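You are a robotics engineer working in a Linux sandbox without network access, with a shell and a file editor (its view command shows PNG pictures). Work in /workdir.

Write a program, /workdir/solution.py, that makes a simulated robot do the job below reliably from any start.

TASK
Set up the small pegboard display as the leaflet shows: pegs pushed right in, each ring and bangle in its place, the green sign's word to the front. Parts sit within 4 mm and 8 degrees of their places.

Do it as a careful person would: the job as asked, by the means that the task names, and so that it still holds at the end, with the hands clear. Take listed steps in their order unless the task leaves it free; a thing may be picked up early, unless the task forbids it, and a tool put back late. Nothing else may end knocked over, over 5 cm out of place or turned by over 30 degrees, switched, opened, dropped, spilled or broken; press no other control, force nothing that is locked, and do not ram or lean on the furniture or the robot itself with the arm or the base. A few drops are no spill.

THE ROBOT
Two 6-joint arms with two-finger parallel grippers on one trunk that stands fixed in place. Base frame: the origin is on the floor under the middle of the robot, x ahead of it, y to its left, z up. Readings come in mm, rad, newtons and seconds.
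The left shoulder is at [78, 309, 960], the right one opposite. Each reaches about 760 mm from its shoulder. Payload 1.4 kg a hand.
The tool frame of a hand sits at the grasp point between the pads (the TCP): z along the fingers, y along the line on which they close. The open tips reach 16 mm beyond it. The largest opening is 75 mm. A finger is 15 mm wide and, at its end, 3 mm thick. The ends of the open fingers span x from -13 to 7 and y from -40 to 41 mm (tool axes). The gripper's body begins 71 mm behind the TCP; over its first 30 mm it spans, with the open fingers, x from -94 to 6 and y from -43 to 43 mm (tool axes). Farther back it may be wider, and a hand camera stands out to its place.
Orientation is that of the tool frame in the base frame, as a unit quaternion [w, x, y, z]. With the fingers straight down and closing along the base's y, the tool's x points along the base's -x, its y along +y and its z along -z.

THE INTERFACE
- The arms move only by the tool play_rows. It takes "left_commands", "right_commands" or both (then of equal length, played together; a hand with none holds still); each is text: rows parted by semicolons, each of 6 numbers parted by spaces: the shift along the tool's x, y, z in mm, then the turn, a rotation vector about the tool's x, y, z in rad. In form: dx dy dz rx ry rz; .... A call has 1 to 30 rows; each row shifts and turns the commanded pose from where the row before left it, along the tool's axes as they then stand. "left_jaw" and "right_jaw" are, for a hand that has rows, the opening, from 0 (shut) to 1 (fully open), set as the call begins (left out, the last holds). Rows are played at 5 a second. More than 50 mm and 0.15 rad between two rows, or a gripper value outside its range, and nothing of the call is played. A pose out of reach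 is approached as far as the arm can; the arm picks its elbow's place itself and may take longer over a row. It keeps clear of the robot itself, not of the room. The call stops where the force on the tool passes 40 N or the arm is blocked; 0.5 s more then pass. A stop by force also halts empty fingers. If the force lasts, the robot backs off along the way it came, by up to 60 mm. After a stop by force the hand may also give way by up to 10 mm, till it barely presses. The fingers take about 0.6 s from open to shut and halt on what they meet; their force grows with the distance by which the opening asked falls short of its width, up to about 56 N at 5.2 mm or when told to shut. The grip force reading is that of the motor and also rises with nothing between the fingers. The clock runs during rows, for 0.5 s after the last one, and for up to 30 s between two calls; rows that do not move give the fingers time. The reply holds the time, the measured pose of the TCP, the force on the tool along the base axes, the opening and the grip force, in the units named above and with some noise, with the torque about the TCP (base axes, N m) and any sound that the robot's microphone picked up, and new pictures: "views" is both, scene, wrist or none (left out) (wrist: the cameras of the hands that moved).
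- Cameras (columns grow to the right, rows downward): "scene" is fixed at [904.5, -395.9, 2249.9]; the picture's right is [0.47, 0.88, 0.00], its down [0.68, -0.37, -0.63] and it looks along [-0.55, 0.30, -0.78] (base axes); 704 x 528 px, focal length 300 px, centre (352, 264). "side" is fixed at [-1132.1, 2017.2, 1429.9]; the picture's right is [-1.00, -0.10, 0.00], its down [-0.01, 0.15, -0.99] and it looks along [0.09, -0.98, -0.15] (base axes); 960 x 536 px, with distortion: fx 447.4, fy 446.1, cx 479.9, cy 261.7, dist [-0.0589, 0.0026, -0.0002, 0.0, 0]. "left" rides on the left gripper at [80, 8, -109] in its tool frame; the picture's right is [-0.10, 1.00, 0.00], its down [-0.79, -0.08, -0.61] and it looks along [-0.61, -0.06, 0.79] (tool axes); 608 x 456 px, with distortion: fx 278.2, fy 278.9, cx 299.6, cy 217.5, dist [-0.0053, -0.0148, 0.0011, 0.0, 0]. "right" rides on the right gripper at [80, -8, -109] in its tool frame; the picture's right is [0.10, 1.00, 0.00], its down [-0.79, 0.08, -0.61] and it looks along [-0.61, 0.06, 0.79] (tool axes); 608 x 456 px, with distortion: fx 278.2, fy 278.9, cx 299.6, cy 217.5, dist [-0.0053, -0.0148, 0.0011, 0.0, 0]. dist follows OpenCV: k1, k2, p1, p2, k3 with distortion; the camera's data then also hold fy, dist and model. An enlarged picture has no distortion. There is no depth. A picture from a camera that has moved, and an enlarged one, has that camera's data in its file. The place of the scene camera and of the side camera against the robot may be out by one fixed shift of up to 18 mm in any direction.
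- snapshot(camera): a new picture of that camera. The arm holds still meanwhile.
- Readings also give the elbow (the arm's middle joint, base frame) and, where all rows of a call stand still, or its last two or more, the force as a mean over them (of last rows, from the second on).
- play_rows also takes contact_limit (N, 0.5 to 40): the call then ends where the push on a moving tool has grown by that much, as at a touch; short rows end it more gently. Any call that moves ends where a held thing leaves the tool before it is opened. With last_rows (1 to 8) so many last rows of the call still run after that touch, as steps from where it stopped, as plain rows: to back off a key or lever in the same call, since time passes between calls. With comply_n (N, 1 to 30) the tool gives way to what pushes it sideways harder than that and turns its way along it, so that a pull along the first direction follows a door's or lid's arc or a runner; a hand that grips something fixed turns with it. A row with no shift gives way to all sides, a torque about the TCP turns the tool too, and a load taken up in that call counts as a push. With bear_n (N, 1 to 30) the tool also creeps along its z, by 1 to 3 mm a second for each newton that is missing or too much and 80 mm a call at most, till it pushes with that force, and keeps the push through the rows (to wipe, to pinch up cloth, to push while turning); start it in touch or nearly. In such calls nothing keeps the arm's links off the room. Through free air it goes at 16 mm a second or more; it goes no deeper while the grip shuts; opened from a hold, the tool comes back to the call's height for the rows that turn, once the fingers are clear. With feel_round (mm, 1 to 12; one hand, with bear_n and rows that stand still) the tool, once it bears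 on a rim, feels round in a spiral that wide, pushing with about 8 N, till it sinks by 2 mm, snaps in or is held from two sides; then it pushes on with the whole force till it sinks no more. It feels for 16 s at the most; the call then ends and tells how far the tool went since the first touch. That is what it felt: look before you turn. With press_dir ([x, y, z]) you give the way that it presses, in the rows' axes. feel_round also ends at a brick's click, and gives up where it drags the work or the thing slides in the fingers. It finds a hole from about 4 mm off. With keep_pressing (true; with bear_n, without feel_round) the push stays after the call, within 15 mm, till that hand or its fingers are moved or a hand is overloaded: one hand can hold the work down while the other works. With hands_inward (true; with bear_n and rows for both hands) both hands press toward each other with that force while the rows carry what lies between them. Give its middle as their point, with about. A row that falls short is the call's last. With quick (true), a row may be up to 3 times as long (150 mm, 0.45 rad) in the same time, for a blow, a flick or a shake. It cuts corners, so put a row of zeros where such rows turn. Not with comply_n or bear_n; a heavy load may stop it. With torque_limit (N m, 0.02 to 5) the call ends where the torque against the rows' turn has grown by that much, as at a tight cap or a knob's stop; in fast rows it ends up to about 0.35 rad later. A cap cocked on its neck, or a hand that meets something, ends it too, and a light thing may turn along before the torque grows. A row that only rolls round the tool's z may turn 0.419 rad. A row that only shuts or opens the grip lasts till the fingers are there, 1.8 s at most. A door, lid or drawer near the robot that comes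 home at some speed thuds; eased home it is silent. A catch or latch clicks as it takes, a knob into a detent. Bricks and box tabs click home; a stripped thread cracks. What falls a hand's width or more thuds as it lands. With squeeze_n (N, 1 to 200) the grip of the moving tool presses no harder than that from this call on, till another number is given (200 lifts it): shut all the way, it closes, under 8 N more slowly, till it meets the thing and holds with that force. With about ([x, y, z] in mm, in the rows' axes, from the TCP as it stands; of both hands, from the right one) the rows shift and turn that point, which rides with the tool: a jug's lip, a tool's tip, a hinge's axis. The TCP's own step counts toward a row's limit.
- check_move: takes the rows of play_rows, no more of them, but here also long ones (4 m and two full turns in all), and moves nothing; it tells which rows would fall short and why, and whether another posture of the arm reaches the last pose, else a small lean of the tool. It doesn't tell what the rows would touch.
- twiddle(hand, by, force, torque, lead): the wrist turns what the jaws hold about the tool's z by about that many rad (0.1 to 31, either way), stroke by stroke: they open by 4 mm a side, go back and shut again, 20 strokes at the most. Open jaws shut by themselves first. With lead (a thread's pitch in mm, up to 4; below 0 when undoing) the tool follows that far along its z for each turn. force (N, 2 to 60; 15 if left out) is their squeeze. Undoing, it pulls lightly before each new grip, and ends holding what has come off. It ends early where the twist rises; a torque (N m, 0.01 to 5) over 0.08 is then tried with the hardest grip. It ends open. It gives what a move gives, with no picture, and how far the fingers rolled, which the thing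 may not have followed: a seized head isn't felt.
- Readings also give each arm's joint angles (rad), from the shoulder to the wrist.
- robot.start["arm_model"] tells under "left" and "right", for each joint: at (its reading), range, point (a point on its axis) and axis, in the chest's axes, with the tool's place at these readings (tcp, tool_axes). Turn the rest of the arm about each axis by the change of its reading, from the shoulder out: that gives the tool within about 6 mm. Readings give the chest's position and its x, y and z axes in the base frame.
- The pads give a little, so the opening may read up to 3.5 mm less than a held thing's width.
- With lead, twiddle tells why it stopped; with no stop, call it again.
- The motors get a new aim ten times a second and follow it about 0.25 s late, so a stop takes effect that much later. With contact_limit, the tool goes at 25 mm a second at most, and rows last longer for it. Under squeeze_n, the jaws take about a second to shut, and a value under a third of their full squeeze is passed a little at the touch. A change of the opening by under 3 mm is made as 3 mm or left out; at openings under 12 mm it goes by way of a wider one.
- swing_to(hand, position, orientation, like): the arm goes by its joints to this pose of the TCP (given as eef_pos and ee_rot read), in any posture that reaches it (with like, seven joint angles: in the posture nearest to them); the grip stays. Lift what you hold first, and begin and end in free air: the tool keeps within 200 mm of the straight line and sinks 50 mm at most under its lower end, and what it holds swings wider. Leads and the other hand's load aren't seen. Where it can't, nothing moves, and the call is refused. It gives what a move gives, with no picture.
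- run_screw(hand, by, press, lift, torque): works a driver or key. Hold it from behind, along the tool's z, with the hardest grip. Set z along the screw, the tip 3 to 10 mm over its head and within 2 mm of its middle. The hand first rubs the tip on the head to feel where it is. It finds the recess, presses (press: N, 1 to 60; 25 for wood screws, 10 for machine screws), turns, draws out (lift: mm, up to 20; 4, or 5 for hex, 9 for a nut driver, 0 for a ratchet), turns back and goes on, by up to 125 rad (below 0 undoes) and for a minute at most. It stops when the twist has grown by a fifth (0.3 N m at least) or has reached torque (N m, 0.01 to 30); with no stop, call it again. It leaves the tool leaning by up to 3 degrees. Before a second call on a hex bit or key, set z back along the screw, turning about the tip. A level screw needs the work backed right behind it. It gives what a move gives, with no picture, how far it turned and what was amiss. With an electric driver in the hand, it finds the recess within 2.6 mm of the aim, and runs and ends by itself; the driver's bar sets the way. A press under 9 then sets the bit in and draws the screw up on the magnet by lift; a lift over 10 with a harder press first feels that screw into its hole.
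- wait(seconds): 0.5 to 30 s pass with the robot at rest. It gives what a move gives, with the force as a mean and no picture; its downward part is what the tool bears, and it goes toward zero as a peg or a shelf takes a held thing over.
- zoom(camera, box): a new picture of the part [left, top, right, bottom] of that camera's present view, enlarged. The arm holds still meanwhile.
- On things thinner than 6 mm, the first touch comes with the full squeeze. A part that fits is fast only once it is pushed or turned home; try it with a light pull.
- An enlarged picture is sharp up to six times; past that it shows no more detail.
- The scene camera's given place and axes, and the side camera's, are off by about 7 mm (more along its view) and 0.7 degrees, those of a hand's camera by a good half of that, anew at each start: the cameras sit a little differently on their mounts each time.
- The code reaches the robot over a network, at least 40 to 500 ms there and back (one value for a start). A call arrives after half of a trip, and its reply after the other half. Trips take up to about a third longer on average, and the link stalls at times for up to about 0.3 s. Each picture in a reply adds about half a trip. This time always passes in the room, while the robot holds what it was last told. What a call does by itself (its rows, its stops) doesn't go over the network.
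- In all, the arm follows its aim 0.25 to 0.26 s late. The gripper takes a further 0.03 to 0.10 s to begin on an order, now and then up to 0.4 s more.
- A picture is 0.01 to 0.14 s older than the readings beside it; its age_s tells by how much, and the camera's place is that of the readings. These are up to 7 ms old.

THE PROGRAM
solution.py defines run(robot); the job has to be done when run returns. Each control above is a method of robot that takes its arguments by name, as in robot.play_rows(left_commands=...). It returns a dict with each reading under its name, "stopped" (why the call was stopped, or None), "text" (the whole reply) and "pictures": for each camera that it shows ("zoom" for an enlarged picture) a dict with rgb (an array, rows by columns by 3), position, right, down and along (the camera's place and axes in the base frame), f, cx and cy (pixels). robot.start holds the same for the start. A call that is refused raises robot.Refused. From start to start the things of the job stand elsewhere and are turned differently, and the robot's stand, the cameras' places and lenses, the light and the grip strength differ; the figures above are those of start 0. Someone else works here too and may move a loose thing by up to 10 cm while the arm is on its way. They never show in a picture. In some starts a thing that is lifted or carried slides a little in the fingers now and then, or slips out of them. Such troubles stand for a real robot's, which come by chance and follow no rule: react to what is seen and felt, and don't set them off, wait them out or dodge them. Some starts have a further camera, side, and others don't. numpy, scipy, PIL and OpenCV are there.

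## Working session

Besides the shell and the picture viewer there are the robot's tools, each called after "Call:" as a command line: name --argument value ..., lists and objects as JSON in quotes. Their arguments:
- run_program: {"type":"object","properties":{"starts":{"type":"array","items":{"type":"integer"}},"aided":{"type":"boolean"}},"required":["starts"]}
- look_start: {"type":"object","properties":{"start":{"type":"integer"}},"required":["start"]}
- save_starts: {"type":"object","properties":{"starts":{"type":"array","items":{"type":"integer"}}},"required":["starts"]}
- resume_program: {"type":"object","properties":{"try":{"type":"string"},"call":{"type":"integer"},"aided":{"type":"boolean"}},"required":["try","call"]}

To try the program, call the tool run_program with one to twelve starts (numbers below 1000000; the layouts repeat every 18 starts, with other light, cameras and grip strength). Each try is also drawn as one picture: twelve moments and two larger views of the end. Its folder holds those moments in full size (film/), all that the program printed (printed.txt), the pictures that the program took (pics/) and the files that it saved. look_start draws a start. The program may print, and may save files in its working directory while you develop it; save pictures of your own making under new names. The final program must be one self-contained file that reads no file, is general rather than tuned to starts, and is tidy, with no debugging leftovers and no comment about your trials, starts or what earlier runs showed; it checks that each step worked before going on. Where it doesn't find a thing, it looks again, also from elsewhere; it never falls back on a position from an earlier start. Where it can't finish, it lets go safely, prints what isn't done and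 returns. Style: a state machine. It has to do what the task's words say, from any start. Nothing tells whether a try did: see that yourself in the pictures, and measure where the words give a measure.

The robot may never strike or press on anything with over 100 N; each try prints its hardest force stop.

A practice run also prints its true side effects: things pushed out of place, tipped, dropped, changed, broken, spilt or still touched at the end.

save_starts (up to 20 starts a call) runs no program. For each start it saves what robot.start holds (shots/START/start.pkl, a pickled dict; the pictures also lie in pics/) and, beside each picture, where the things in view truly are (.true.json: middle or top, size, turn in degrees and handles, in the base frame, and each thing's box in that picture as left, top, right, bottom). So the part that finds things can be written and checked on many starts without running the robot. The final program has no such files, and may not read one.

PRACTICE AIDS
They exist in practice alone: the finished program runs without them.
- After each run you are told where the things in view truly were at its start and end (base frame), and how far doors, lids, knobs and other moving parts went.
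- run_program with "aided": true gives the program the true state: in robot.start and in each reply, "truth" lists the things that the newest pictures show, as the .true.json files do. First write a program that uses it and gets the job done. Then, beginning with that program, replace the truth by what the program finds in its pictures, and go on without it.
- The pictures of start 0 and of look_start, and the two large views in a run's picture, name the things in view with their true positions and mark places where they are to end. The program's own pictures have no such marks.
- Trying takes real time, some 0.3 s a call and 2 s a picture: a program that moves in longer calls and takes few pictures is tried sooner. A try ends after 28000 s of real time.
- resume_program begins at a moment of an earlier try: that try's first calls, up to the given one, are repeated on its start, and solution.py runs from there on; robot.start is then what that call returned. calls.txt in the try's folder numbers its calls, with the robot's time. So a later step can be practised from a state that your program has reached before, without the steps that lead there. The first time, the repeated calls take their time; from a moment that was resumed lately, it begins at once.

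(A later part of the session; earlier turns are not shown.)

View /workdir/tmp/m.png

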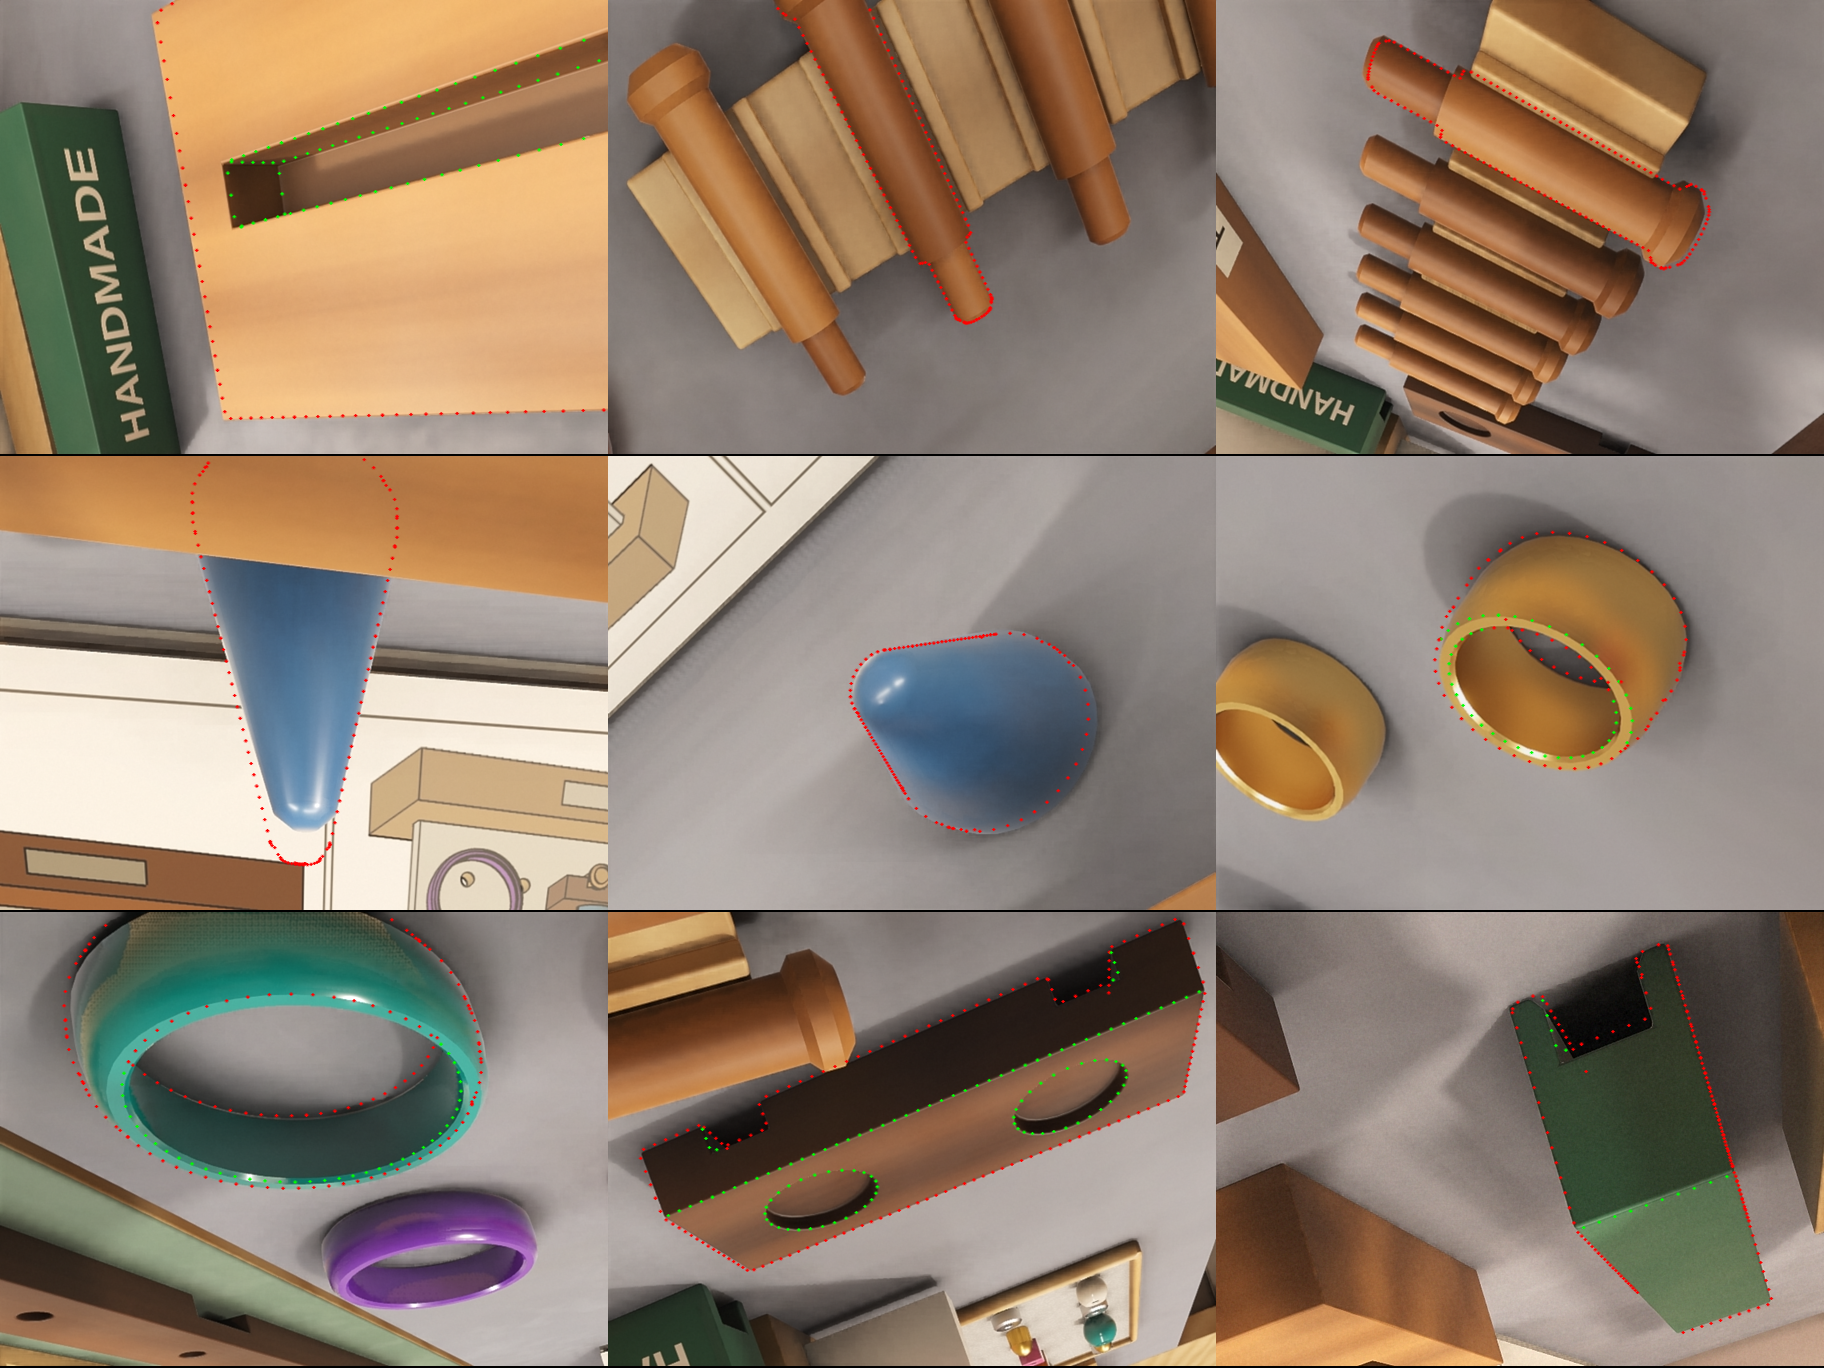

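```bash
cd /workdir; ls; ls dev tmp runs; wc -l dev/*.py
```

```text
dev
pics
runs
shots
solution.py
start0
tmp
dev:
__pycache__
base.py
cal.py
core.py
rec.py
see.py
tmplook.py
tmpsurvey.py

runs:
002_start0
003_start8
004_start10
004_start11
004_start12
004_start16
004_start28
004_start4
005_start0
006_start0
006_start18
006_start36
007_start0
008_start0
009_start0
009_start3
010_start3
011_start0
011_start10
011_start21
011_start8
012_start21
013_start21

tmp:
cal1.py
cal2.py
design.py
draw.py
f.py
fk.py
fr.py
kp.py
ld.py
list.py
m.png
m2.png
mont.py
ortho.py
rect.py
slab.py
t1.py
  142 dev/base.py
  209 dev/cal.py
  467 dev/core.py
   15 dev/rec.py
  209 dev/see.py
   39 dev/tmplook.py
   17 dev/tmpsurvey.py
 1098 total
```

```bash
cd /workdir; cat dev/core.py
```

```text
import cv2
import numpy as np
from scipy.optimize import least_squares
from scipy.spatial.transform import Rotation

TABLE = 740.0
UP = np.array([0.0, 0.0, 1.0])


# ---------------------------------------------------------------- geometry

def pose(R=None, p=None):
    T = np.eye(4)
    if R is not None:
        T[:3, :3] = R
    if p is not None:
        T[:3, 3] = p
    return T


def shift(x=0.0, y=0.0, z=0.0):
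    return pose(p=[x, y, z])


def rot(vector):
    return cv2.Rodrigues(np.asarray(vector, float))[0]


def log(R):
    return Rotation.from_matrix(R).as_rotvec()


def turn(axis, degrees):
    return pose(rot(np.eye(3)["xyz".index(axis)] * np.radians(degrees)))


def inv(T):
    return pose(T[:3, :3].T, -T[:3, :3].T @ T[:3, 3])


def apply(T, points):
    return np.asarray(points, float) @ T[:3, :3].T + T[:3, 3]


def moved(T, by):
    """The pose T shifted along the base axes."""
    return pose(p=by) @ T


def unit(v):
    return v / np.maximum(np.linalg.norm(v, axis=-1, keepdims=True), 1e-9)


def wrap(angle):
    return (angle + np.pi) % (2 * np.pi) - np.pi


def yaw_of(T):
    return np.degrees(np.arctan2(T[1, 0], T[0, 0]))


def angle_between(a, b):
    return np.degrees(np.arccos(np.clip(unit(a) @ unit(b), -1, 1)))


def hand(heading, pitch, roll=0.0):
    """Tool orientation: fingers leaning by pitch from straight down toward the heading."""
    return turn("z", heading) @ turn("y", 180 - pitch) @ turn("z", roll)


def between(A, B, step=4.0, angle=0.03):
    """Poses on the straight way from A (left out) to B."""
    w, d = log(A[:3, :3].T @ B[:3, :3]), B[:3, 3] - A[:3, 3]
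    n = max(1, int(np.ceil(max(np.linalg.norm(d) / step, np.linalg.norm(w) / angle))))
    return [pose(A[:3, :3] @ rot(w * k / n), A[:3, 3] + d * k / n) for k in range(1, n + 1)]


# ---------------------------------------------------------------- kinematics

JOINTS = [0, 1, 3, 4, 5, 6]
LOW = np.array([-2.5, -1.535, 0.30, -1.535, 0.035, -2.059])
HIGH = np.array([2.5, 2.059, 3.054, 1.535, 3.106, 2.059])
SHOULDER, UPPER, FOREARM, CRANK, WRIST, REACH, OFFSET = 20.0, 264.0, 252.2, 0.2402, 74.0, 166.4, 44.0


def chain(base, q):
    """Joint points, joint axes and tool pose for joint angles q (..., 6)."""
    q = np.asarray(q, float)
    c, s = np.cos(q[..., :1]), np.sin(q[..., :1])
    out, side = np.concatenate([c, s, 0 * c], -1), np.concatenate([-s, c, 0 * c], -1)

    def lean(a):
        return out * np.sin(a)[..., None] + UP * np.cos(a)[..., None]

    a = q[..., 1] + q[..., 2] + q[..., 3]
    shoulder = base + SHOULDER * out
    elbow = shoulder + UPPER * lean(q[..., 1])
    knuckle = elbow + FOREARM * lean(q[..., 1] + q[..., 2] - CRANK)
    z1, x1 = lean(a), lean(a + np.pi / 2)
    wrist = knuckle + WRIST * z1
    c, s = np.sin(q[..., 4:5]), -np.cos(q[..., 4:5])
    y1, z = side * c + z1 * s, z1 * c - side * s
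    c, s = np.cos(q[..., 5:]), np.sin(q[..., 5:])
    x, y = x1 * c + y1 * s, y1 * c - x1 * s
    T = np.zeros(q.shape[:-1] + (4, 4))
    T[..., :3, :] = np.stack([x, y, z, wrist + REACH * z + OFFSET * x], -1)
    T[..., 3, 3] = 1
    points = np.stack([base + 0 * out, shoulder, elbow, knuckle, wrist, wrist], -2)
    return points, np.stack([UP + 0 * out, side, side, side, x1, z], -2), T


def forward(base, q):
    return chain(base, q)[2]


def jacobian(base, q, point=None):
    points, axes, T = chain(base, q)
    point = T[:3, 3] if point is None else point
    return np.vstack([np.cross(axes, point - points).T, axes.T])


def inverse(base, T):
    """Joint angles for tool poses T (..., 4, 4); out of reach they break the elbow's limit."""
    T = np.asarray(T)
    x, z = T[..., :3, 0], T[..., :3, 2]
    w = T[..., :3, 3] - REACH * z - OFFSET * x - base
    q0 = np.arctan2(w[..., 1], w[..., 0])
    out = np.stack([np.cos(q0), np.sin(q0), 0 * q0], -1)
    side = np.cross(UP, out)
    b = np.arcsin(np.clip(-(z * side).sum(-1), -1, 1))
    a = np.arctan2((z * out).sum(-1), z[..., 2])
    z1 = out * np.sin(a)[..., None] + UP * np.cos(a)[..., None]
    y1 = side * np.cos(b)[..., None] + z1 * np.sin(b)[..., None]
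    q5 = np.arctan2((x * y1).sum(-1), (x * np.cross(side, z1)).sum(-1))
    k = w - WRIST * z1
    r, h = (k * out).sum(-1) - SHOULDER, k[..., 2]
    bend = np.arccos(np.clip((r * r + h * h - UPPER ** 2 - FOREARM ** 2) / (2 * UPPER * FOREARM), -1, 1))
    q1 = np.arctan2(r, h) - np.arctan2(FOREARM * np.sin(bend), UPPER + FOREARM * np.cos(bend))
    return np.stack([q0, q1, bend + CRANK, wrap(a - q1 - bend - CRANK), b + np.pi / 2, q5], -1)


def slack(q):
    """Distance in rad from the nearest joint limit; the stretched elbow counts as one."""
    return np.minimum(q - LOW - [0, 0, 0.15, 0, 0.1, 0], HIGH - q - [0, 0, 0, 0, 0.1, 0]).min(-1)


def gravity(base, q):
    """Torque (N m) of the arm's own weight on each joint."""
    points, axes, T = chain(base, q)
    tool = T[..., :3, 3] - 30 * T[..., :3, 0] - 100 * T[..., :3, 2]
    middles = [(points[..., i, :] + points[..., i + 1, :]) / 2 for i in range(1, 5)] + [tool]
    torque = np.zeros(np.shape(q))
    for last, (mass, middle) in enumerate(zip((1.2, 1.0, 0.45, 0.4, 0.7), middles), 1):
        arm = np.cross(middle[..., None, :] - points, -9.81e-3 * mass * UP)
        torque += (arm * axes).sum(-1) * (np.arange(6) <= last)
    return torque


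# ---------------------------------------------------------------- collision model

FIN = np.array([(-3, 12, 4), (2, 12, 4), (-8, 3, 5), (1, 3, 5), (-14, -9, 6), (0, -9, 6), (-22, -22, 7),
                (-2, -22, 7), (-32, -37, 9), (-3, -37, 9), (-50, -53, 11), (-27, -55, 11), (-5, -55, 11),
                (-82, -67, 12), (-62, -65, 12)], float)
PALM = np.array([(x, y, -82, 13) for x in (-82, -58, -32, -7) for y in (-31, 0, 31)]
                + [(-44, 0, -115, 32), (-44, 0, -150, 32), (-44, 0, -180, 32), (-82, 0, -102, 15),
                   (20, 0, -105, 13), (55, 0, -115, 13), (96, 0, -126, 24)], float)


def hand_balls(gap):
    """Spheres (x, y, z, radius) in the tool frame that stand for the gripper and its camera."""
    fins = [np.c_[FIN[:, 0], s * (gap / 2 + FIN[:, 2] * 0.9 - 2), FIN[:, 1:]] for s in (-1, 1)]
    return np.vstack(fins + [PALM])


def arm_balls(base, q, balls):
    """Centres (..., n, 3) and radii of the arm's spheres together with the tool's spheres."""
    points, axes, T = chain(base, q)
    shoulder, elbow, knuckle, wrist = (points[..., i, :] for i in (1, 2, 3, 4))
    links = ([shoulder + (elbow - shoulder) * t for t in (0.1, 0.4, 0.7, 1.0)]
             + [elbow + (knuckle - elbow) * t for t in (0.25, 0.5, 0.75, 1.0)]
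             + [wrist - 62 * axes[..., 4, :], (wrist + knuckle) / 2 - 45 * axes[..., 4, :]])
    tool = np.einsum("...ij,nj->...ni", T[..., :3, :3], balls[:, :3]) + T[..., None, :3, 3]
    return np.concatenate([np.stack(links, -2), tool], -2), np.r_[[45] * 4, [40] * 4, 42, 30, balls[:, 3]]


def box_distance(box, points):
    T, half = box
    d = np.abs((points - T[:3, 3]) @ T[:3, :3]) - half
    return np.linalg.norm(np.maximum(d, 0), axis=-1) + np.minimum(d.max(-1), 0)


def box_balls(box, radius):
    """Spheres that fill a box."""
    T, half = box
    radius = min(radius, max(half))
    ticks = [np.linspace(-1, 1, int(np.ceil(max(h - radius, 0) * 1.6 / radius)) + 1) * max(h - radius, 0)
             for h in half]
    grid = np.stack(np.meshgrid(*ticks), -1).reshape(-1, 3)
    return np.c_[apply(T, grid), np.full(len(grid), radius)]


TRUNK = [(shift(0, 0, 845), np.array([155.0, 450.0, 40.0])), (shift(-60, 0, 1200), np.array([55.0, 70.0, 330.0])),
         (shift(60, 300, 900), np.array([50.0, 50.0, 65.0])), (shift(60, -300, 900), np.array([50.0, 50.0, 65.0]))]


# ---------------------------------------------------------------- one arm

class Trouble(Exception):
    """A step could not be done as planned."""


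BAND = np.array([3.0, 12.5, 6.0, 11.0, 7.5, 5.5]) / 1000


class Arm:
    """One arm. Poses given to it and taken from it are true ones: readings plus the calibrated errors."""

    def __init__(self, robot, name):
        self.robot, self.name = robot, name
        self.sign = 1 if name == "left" else -1
        self.base = np.array([60.0, 300.0 * self.sign, round(robot.start["chest position"][2])])
        self.offset, self.play, self.flex = np.zeros(6), np.zeros(6), np.zeros(6)
        self.bias, self.way = np.zeros(6), np.zeros(6)
        self.other, self.read = None, None
        self.load = np.zeros((0, 4))
        self.update(robot.start)
        self.command = forward(self.base, self.read)
        picture = robot.start["pictures"][name]
        self.mount = inv(self.command) @ camera_pose(picture)

    def update(self, reply):
        q = np.array(reply[self.name + "_joint angles"])[JOINTS]
        if self.name == "left":
            q = q * [-1, 1, 1, 1, -1, -1] + [0, 0, 0, 0, np.pi, 0]
        w, x, y, z = reply[self.name + "_ee_rot"]
        T = forward(self.base, q)
        miss = np.r_[reply[self.name + "_eef_pos"] - T[:3, 3],
                     log(Rotation.from_quat([x, y, z, w]).as_matrix() @ T[:3, :3].T)]
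        weight = np.array([10, 10, 10, 1500, 1500, 1500.0])
        rows = np.vstack([jacobian(self.base, q) * weight[:, None], np.eye(6) * 2500])
        q = q + np.linalg.lstsq(rows, np.r_[miss * weight, np.zeros(6)], rcond=None)[0]
        if self.read is not None:
            self.way = np.clip(self.way + (q - self.read) / 0.003, -1, 1)
        self.read = q
        self.gap = reply[self.name + "_finger_gap"]
        self.force = np.array(reply.get(self.name + "_mean force", reply[self.name + "_force"]))

    def error(self, q, way):
        return self.offset + self.play * way + self.flex * gravity(self.base, q)

    @property
    def q(self):
        return self.read + self.error(self.read, self.way)

    @property
    def pose(self):
        return forward(self.base, self.q)

    def to_read(self, q, way=0.0):
        return q - self.error(q, way)

    def solve(self, T):
        return inverse(self.base, T)

    def room(self, q):
        """How far true joint angles q are from the limits, which hold for the readings."""
        return slack(self.to_read(q))

    def clearance(self, q, boxes, gap=None, load=None, floor=True):
        """Least distance (mm) of the arm and what it holds from the boxes, the table and the robot."""
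        load = self.load if load is None else load
        centres, radii = arm_balls(self.base, q, np.vstack([hand_balls(self.gap if gap is None else gap), load]))
        least = (centres[..., 2] - radii).min(-1) - (TABLE if floor else 0)
        low, high = centres.reshape(-1, 3).min(0) - 90, centres.reshape(-1, 3).max(0) + 90
        for box in boxes:
            span = np.abs(box[0][:3, :3]) @ box[1]
            if np.all(box[0][:3, 3] + span > low) and np.all(box[0][:3, 3] - span < high):
                least = np.minimum(least, (box_distance(box, centres) - radii).min(-1))
        centres, radii = arm_balls(self.base, self.to_read(q), hand_balls(self.gap if gap is None else gap))
        for box in TRUNK:
            least = np.minimum(least, (box_distance(box, centres[..., 7:, :]) - radii[7:]).min(-1))
        own = np.linalg.norm(centres[..., 10:, None, :] - centres[..., None, :2, :], axis=-1)
        return np.minimum(least, (own - radii[10:, None] - radii[:2]).min((-1, -2)))

    def apart(self, q, gap=None, load=None, other=None):
        """Least distance from the other arm."""
        load = self.load if load is None else load
        mine, r = arm_balls(self.base, q, np.vstack([hand_balls(self.gap if gap is None else gap), load]))
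        o = self.other
        theirs, s = arm_balls(o.base, o.q if other is None else other, np.vstack([hand_balls(o.gap), o.load]))
        square = (mine ** 2).sum(-1)[..., None] + (theirs ** 2).sum(-1) - 2 * mine @ theirs.T
        return (np.sqrt(np.maximum(square, 0)) - r[:, None] - s).min((-1, -2))

    def route(self, goal, boxes, margin=18.0, upright=None):
        """A free way through joint space to the goal, as a list of corners."""
        start = self.q

        def free(q):
            return np.minimum(self.clearance(q, boxes), self.apart(q) - 15)

        ends = np.array([start, goal])
        near = np.minimum(free(ends) - 2, margin)

        def open_leg(a, b):
            n = int(np.abs(b - a).max() / 0.025) + 2
            for t in (np.linspace(0, 1, 7)[1:-1], np.linspace(0, 1, n)):
                q = a + (b - a) * t[:, None]
                need = np.minimum(margin, (near + 60 * np.abs(q[:, None] - ends).max(-1)).min(-1))
                if np.any(free(q) < need):
                    return False
                if upright is not None and np.any(forward(self.base, q)[:, 2, :3] @ upright < 0.77):
                    return False
            return True

        if open_leg(start, goal):
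            return [goal]
        random = np.random.default_rng(1)
        trees = [[[start]], [[goal]]]
        for spread in (0.15, 0.3, 0.3, 0.5, 0.5, 0.8, 0.8):
            vias = start + (goal - start) * random.uniform(0, 1, (120, 1)) + random.normal(0, spread, (120, 6))
            vias = vias[(self.room(vias) > 0.05) & (free(vias) > margin)]
            for via in sorted(vias, key=lambda v: np.linalg.norm(v - start) + np.linalg.norm(v - goal))[:40]:
                reached = []
                for tree in trees:
                    nearest = sorted(tree, key=lambda way: np.linalg.norm(way[-1] - via))[:3]
                    way = next((w for w in [tree[0]] + nearest[len(tree) == 1:] if open_leg(w[-1], via)), None)
                    if way is not None:
                        tree.append(way + [via])
                        reached.append(way)
                if len(reached) == 2:
                    return reached[0][1:] + [via] + reached[1][::-1]
        raise Trouble("no free way for the %s arm" % self.name)

    def rows(self, commands):
        """Text rows that take the commanded pose through the given commanded joint angles."""
        text = []
        for T in forward(self.base, np.clip(commands, LOW + 0.004, HIGH - 0.004)):
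            step = inv(self.command) @ T
            row = np.r_[step[:3, 3].round(3), log(step[:3, :3]).round(6)]
            self.command = self.command @ pose(rot(row[3:]), row[:3])
            text.append(" ".join("%.6f" % v for v in row))
        return "; ".join(text)

    def spaced(self, commands, step, angle=0.12):
        """Commanded joint angles, evenly spaced so that no row is longer than the step."""
        path = [inverse(self.base, self.command)]
        for q in commands:
            path += list(np.linspace(path[-1], q, int(np.abs(q - path[-1]).max() / 0.01) + 2)[1:])
        path = np.array(path)
        T = forward(self.base, path)
        travel = np.linalg.norm(np.diff(T[:, :3, 3], axis=0), axis=1) / step
        swing = np.linalg.norm(np.diff(T[:, :3, :3], axis=0), axis=(1, 2)) / np.sqrt(2) / angle
        length = np.r_[0, np.cumsum(np.maximum(np.maximum(travel, swing), np.abs(np.diff(path, axis=0)).max(1) / 0.15))]
        n = max(1, int(np.ceil(length[-1])))
        ticks = np.arange(1, n + 1, dtype=float)
        if n > 2:
            ticks = np.r_[0.4, ticks[:-1], n - 0.5, n - 0.15, n]
        return np.stack([np.interp(ticks * length[-1] / n, length, path[:, j]) for j in range(6)], -1)

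    def send(self, commands, **options):
        """Plays commanded joint angles; tells whether all of them ran."""
        if "jaw" in options:
            options[self.name + "_jaw"] = float(np.clip(options.pop("jaw") / 75.0, 0, 1))
        for first in range(0, len(commands), 30):
            options[self.name + "_commands"] = self.rows(commands[first:first + 30])
            if not self.take(self.robot.play_rows(**options)):
                return False
        return True

    def take(self, reply):
        self.update(reply)
        self.other.update(reply)
        self.reply = reply
        if reply["stopped"] or "reach" in reply["text"]:
            self.command = forward(self.base, self.read)
            return False
        return True

    def lead(self, path):
        """Commands for true joint angles: each joint is led by its friction in the way that it goes."""
        way, last, commands = self.way.copy(), self.q, []
        for q in path:
            way = np.clip(way + (q - last) / 0.003, -1, 1)
            last = q
            commands.append(self.to_read(q, way) + self.bias + BAND * way)
        return commands, way

    def follow(self, path, step=35.0, **options):
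        """Moves through true joint angles; tells whether it got to the end without a stop."""
        dense = [self.q]
        for q in path:
            dense += list(np.linspace(dense[-1], q, int(np.abs(q - dense[-1]).max() / 0.03) + 2)[1:])
        commands, way = self.lead(dense[1:])
        before = self.read
        if not self.send(self.spaced(commands, step), **options):
            return False
        lag = inverse(self.base, self.command) - self.read
        sure = (np.abs(way) == 1) & (np.abs(self.read - before) > 0.01)
        self.bias += np.where(sure, 0.5 * (lag - BAND * way - self.bias), 0)
        self.way = np.where(sure, way, self.way)
        return True

    def line(self, goal, step=20.0, **options):
        """Moves the tool straight to a pose."""
        path = self.solve(np.array(between(self.pose, goal, 8.0, 0.05)))
        if self.room(path).min() < min(-0.02, self.room(self.q) - 0.02):
            raise Trouble("the %s arm does not reach" % self.name)
        return self.follow(path, step, **options)

    def go(self, goal, boxes, step=40.0, **options):
        """Moves by a free way to a pose or to true joint angles."""
        goal = self.solve(goal) if np.ndim(goal) == 2 else np.asarray(goal, float)
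        if self.room(goal) < -0.02:
            raise Trouble("the %s arm does not reach" % self.name)
        if not self.follow(self.route(goal, boxes, **options), step):
            raise Trouble("the %s arm was stopped on its way" % self.name)

    def rest(self, **options):
        """Takes the lead off all joints, so that friction holds the arm where it is."""
        return self.send(self.spaced([self.read + self.bias], 10.0), **options)

    def settle(self, goal, point=(0, 0, 0), tolerance=0.7, lever=40.0, weights=None, tries=14):
        """Nudges single joints until a point of the tool is where the goal pose has it."""
        scale = np.diag([1, 1, 1, lever, lever, lever])
        if weights is not None:
            scale[:3, :3] = weights
        extra = np.full(6, -0.002)
        for _ in range(tries):
            T = self.pose
            here = apply(T, point)
            miss = scale @ np.r_[apply(goal, point) - here, log(goal[:3, :3] @ T[:3, :3].T)]
            if np.linalg.norm(miss) < tolerance:
                break
            rows = scale @ jacobian(self.base, self.q, here)
            choices = []
            for mask in SUBSETS:
                step = np.zeros(6)
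                step[mask] = np.linalg.lstsq(rows[:, mask], miss, rcond=None)[0]
                noise = (0.0012 * np.linalg.norm(rows[:, mask])) ** 2
                choices.append((np.sum((miss - rows @ step) ** 2) + 0.5 * noise + 1e3 * step @ step, step))
            step = min(choices, key=lambda c: c[0])[1]
            way, before = np.sign(step), self.read
            backlash = self.play * (way - self.way) * np.abs(way)
            command = before + step - backlash + self.bias + way * (BAND + extra)
            if not self.send(self.spaced([command], 10.0)):
                return np.inf
            went = (self.read - before) * way
            short = np.abs(step - backlash) - went
            extra += np.where(way != 0, np.clip(np.where(went < 0.0005, 0.002, 0.5 * short), -0.002, 0.003), 0)
            lag = inverse(self.base, self.command) - self.read
            self.bias += np.where((way != 0) & (went > 0.001), 0.25 * (lag - BAND * way - self.bias), 0)
        else:
            T = self.pose
            miss = scale @ np.r_[apply(goal, point) - apply(T, point), log(goal[:3, :3] @ T[:3, :3].T)]
        return np.linalg.norm(miss)

    def grip(self, gap, squeeze=200, rows=5):
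        """Sets the fingers while the arm stands still."""
        self.send([self.read + self.bias] * rows, jaw=gap, squeeze_n=squeeze)


SUBSETS = [np.array([bool(n >> j & 1) for j in range(6)]) for n in range(1, 64)]


def camera_pose(picture):
    axes = np.array([picture["right"], picture["down"], picture["along"]]).T
    return pose(Rotation.from_matrix(axes).as_matrix(), picture["position"])
```

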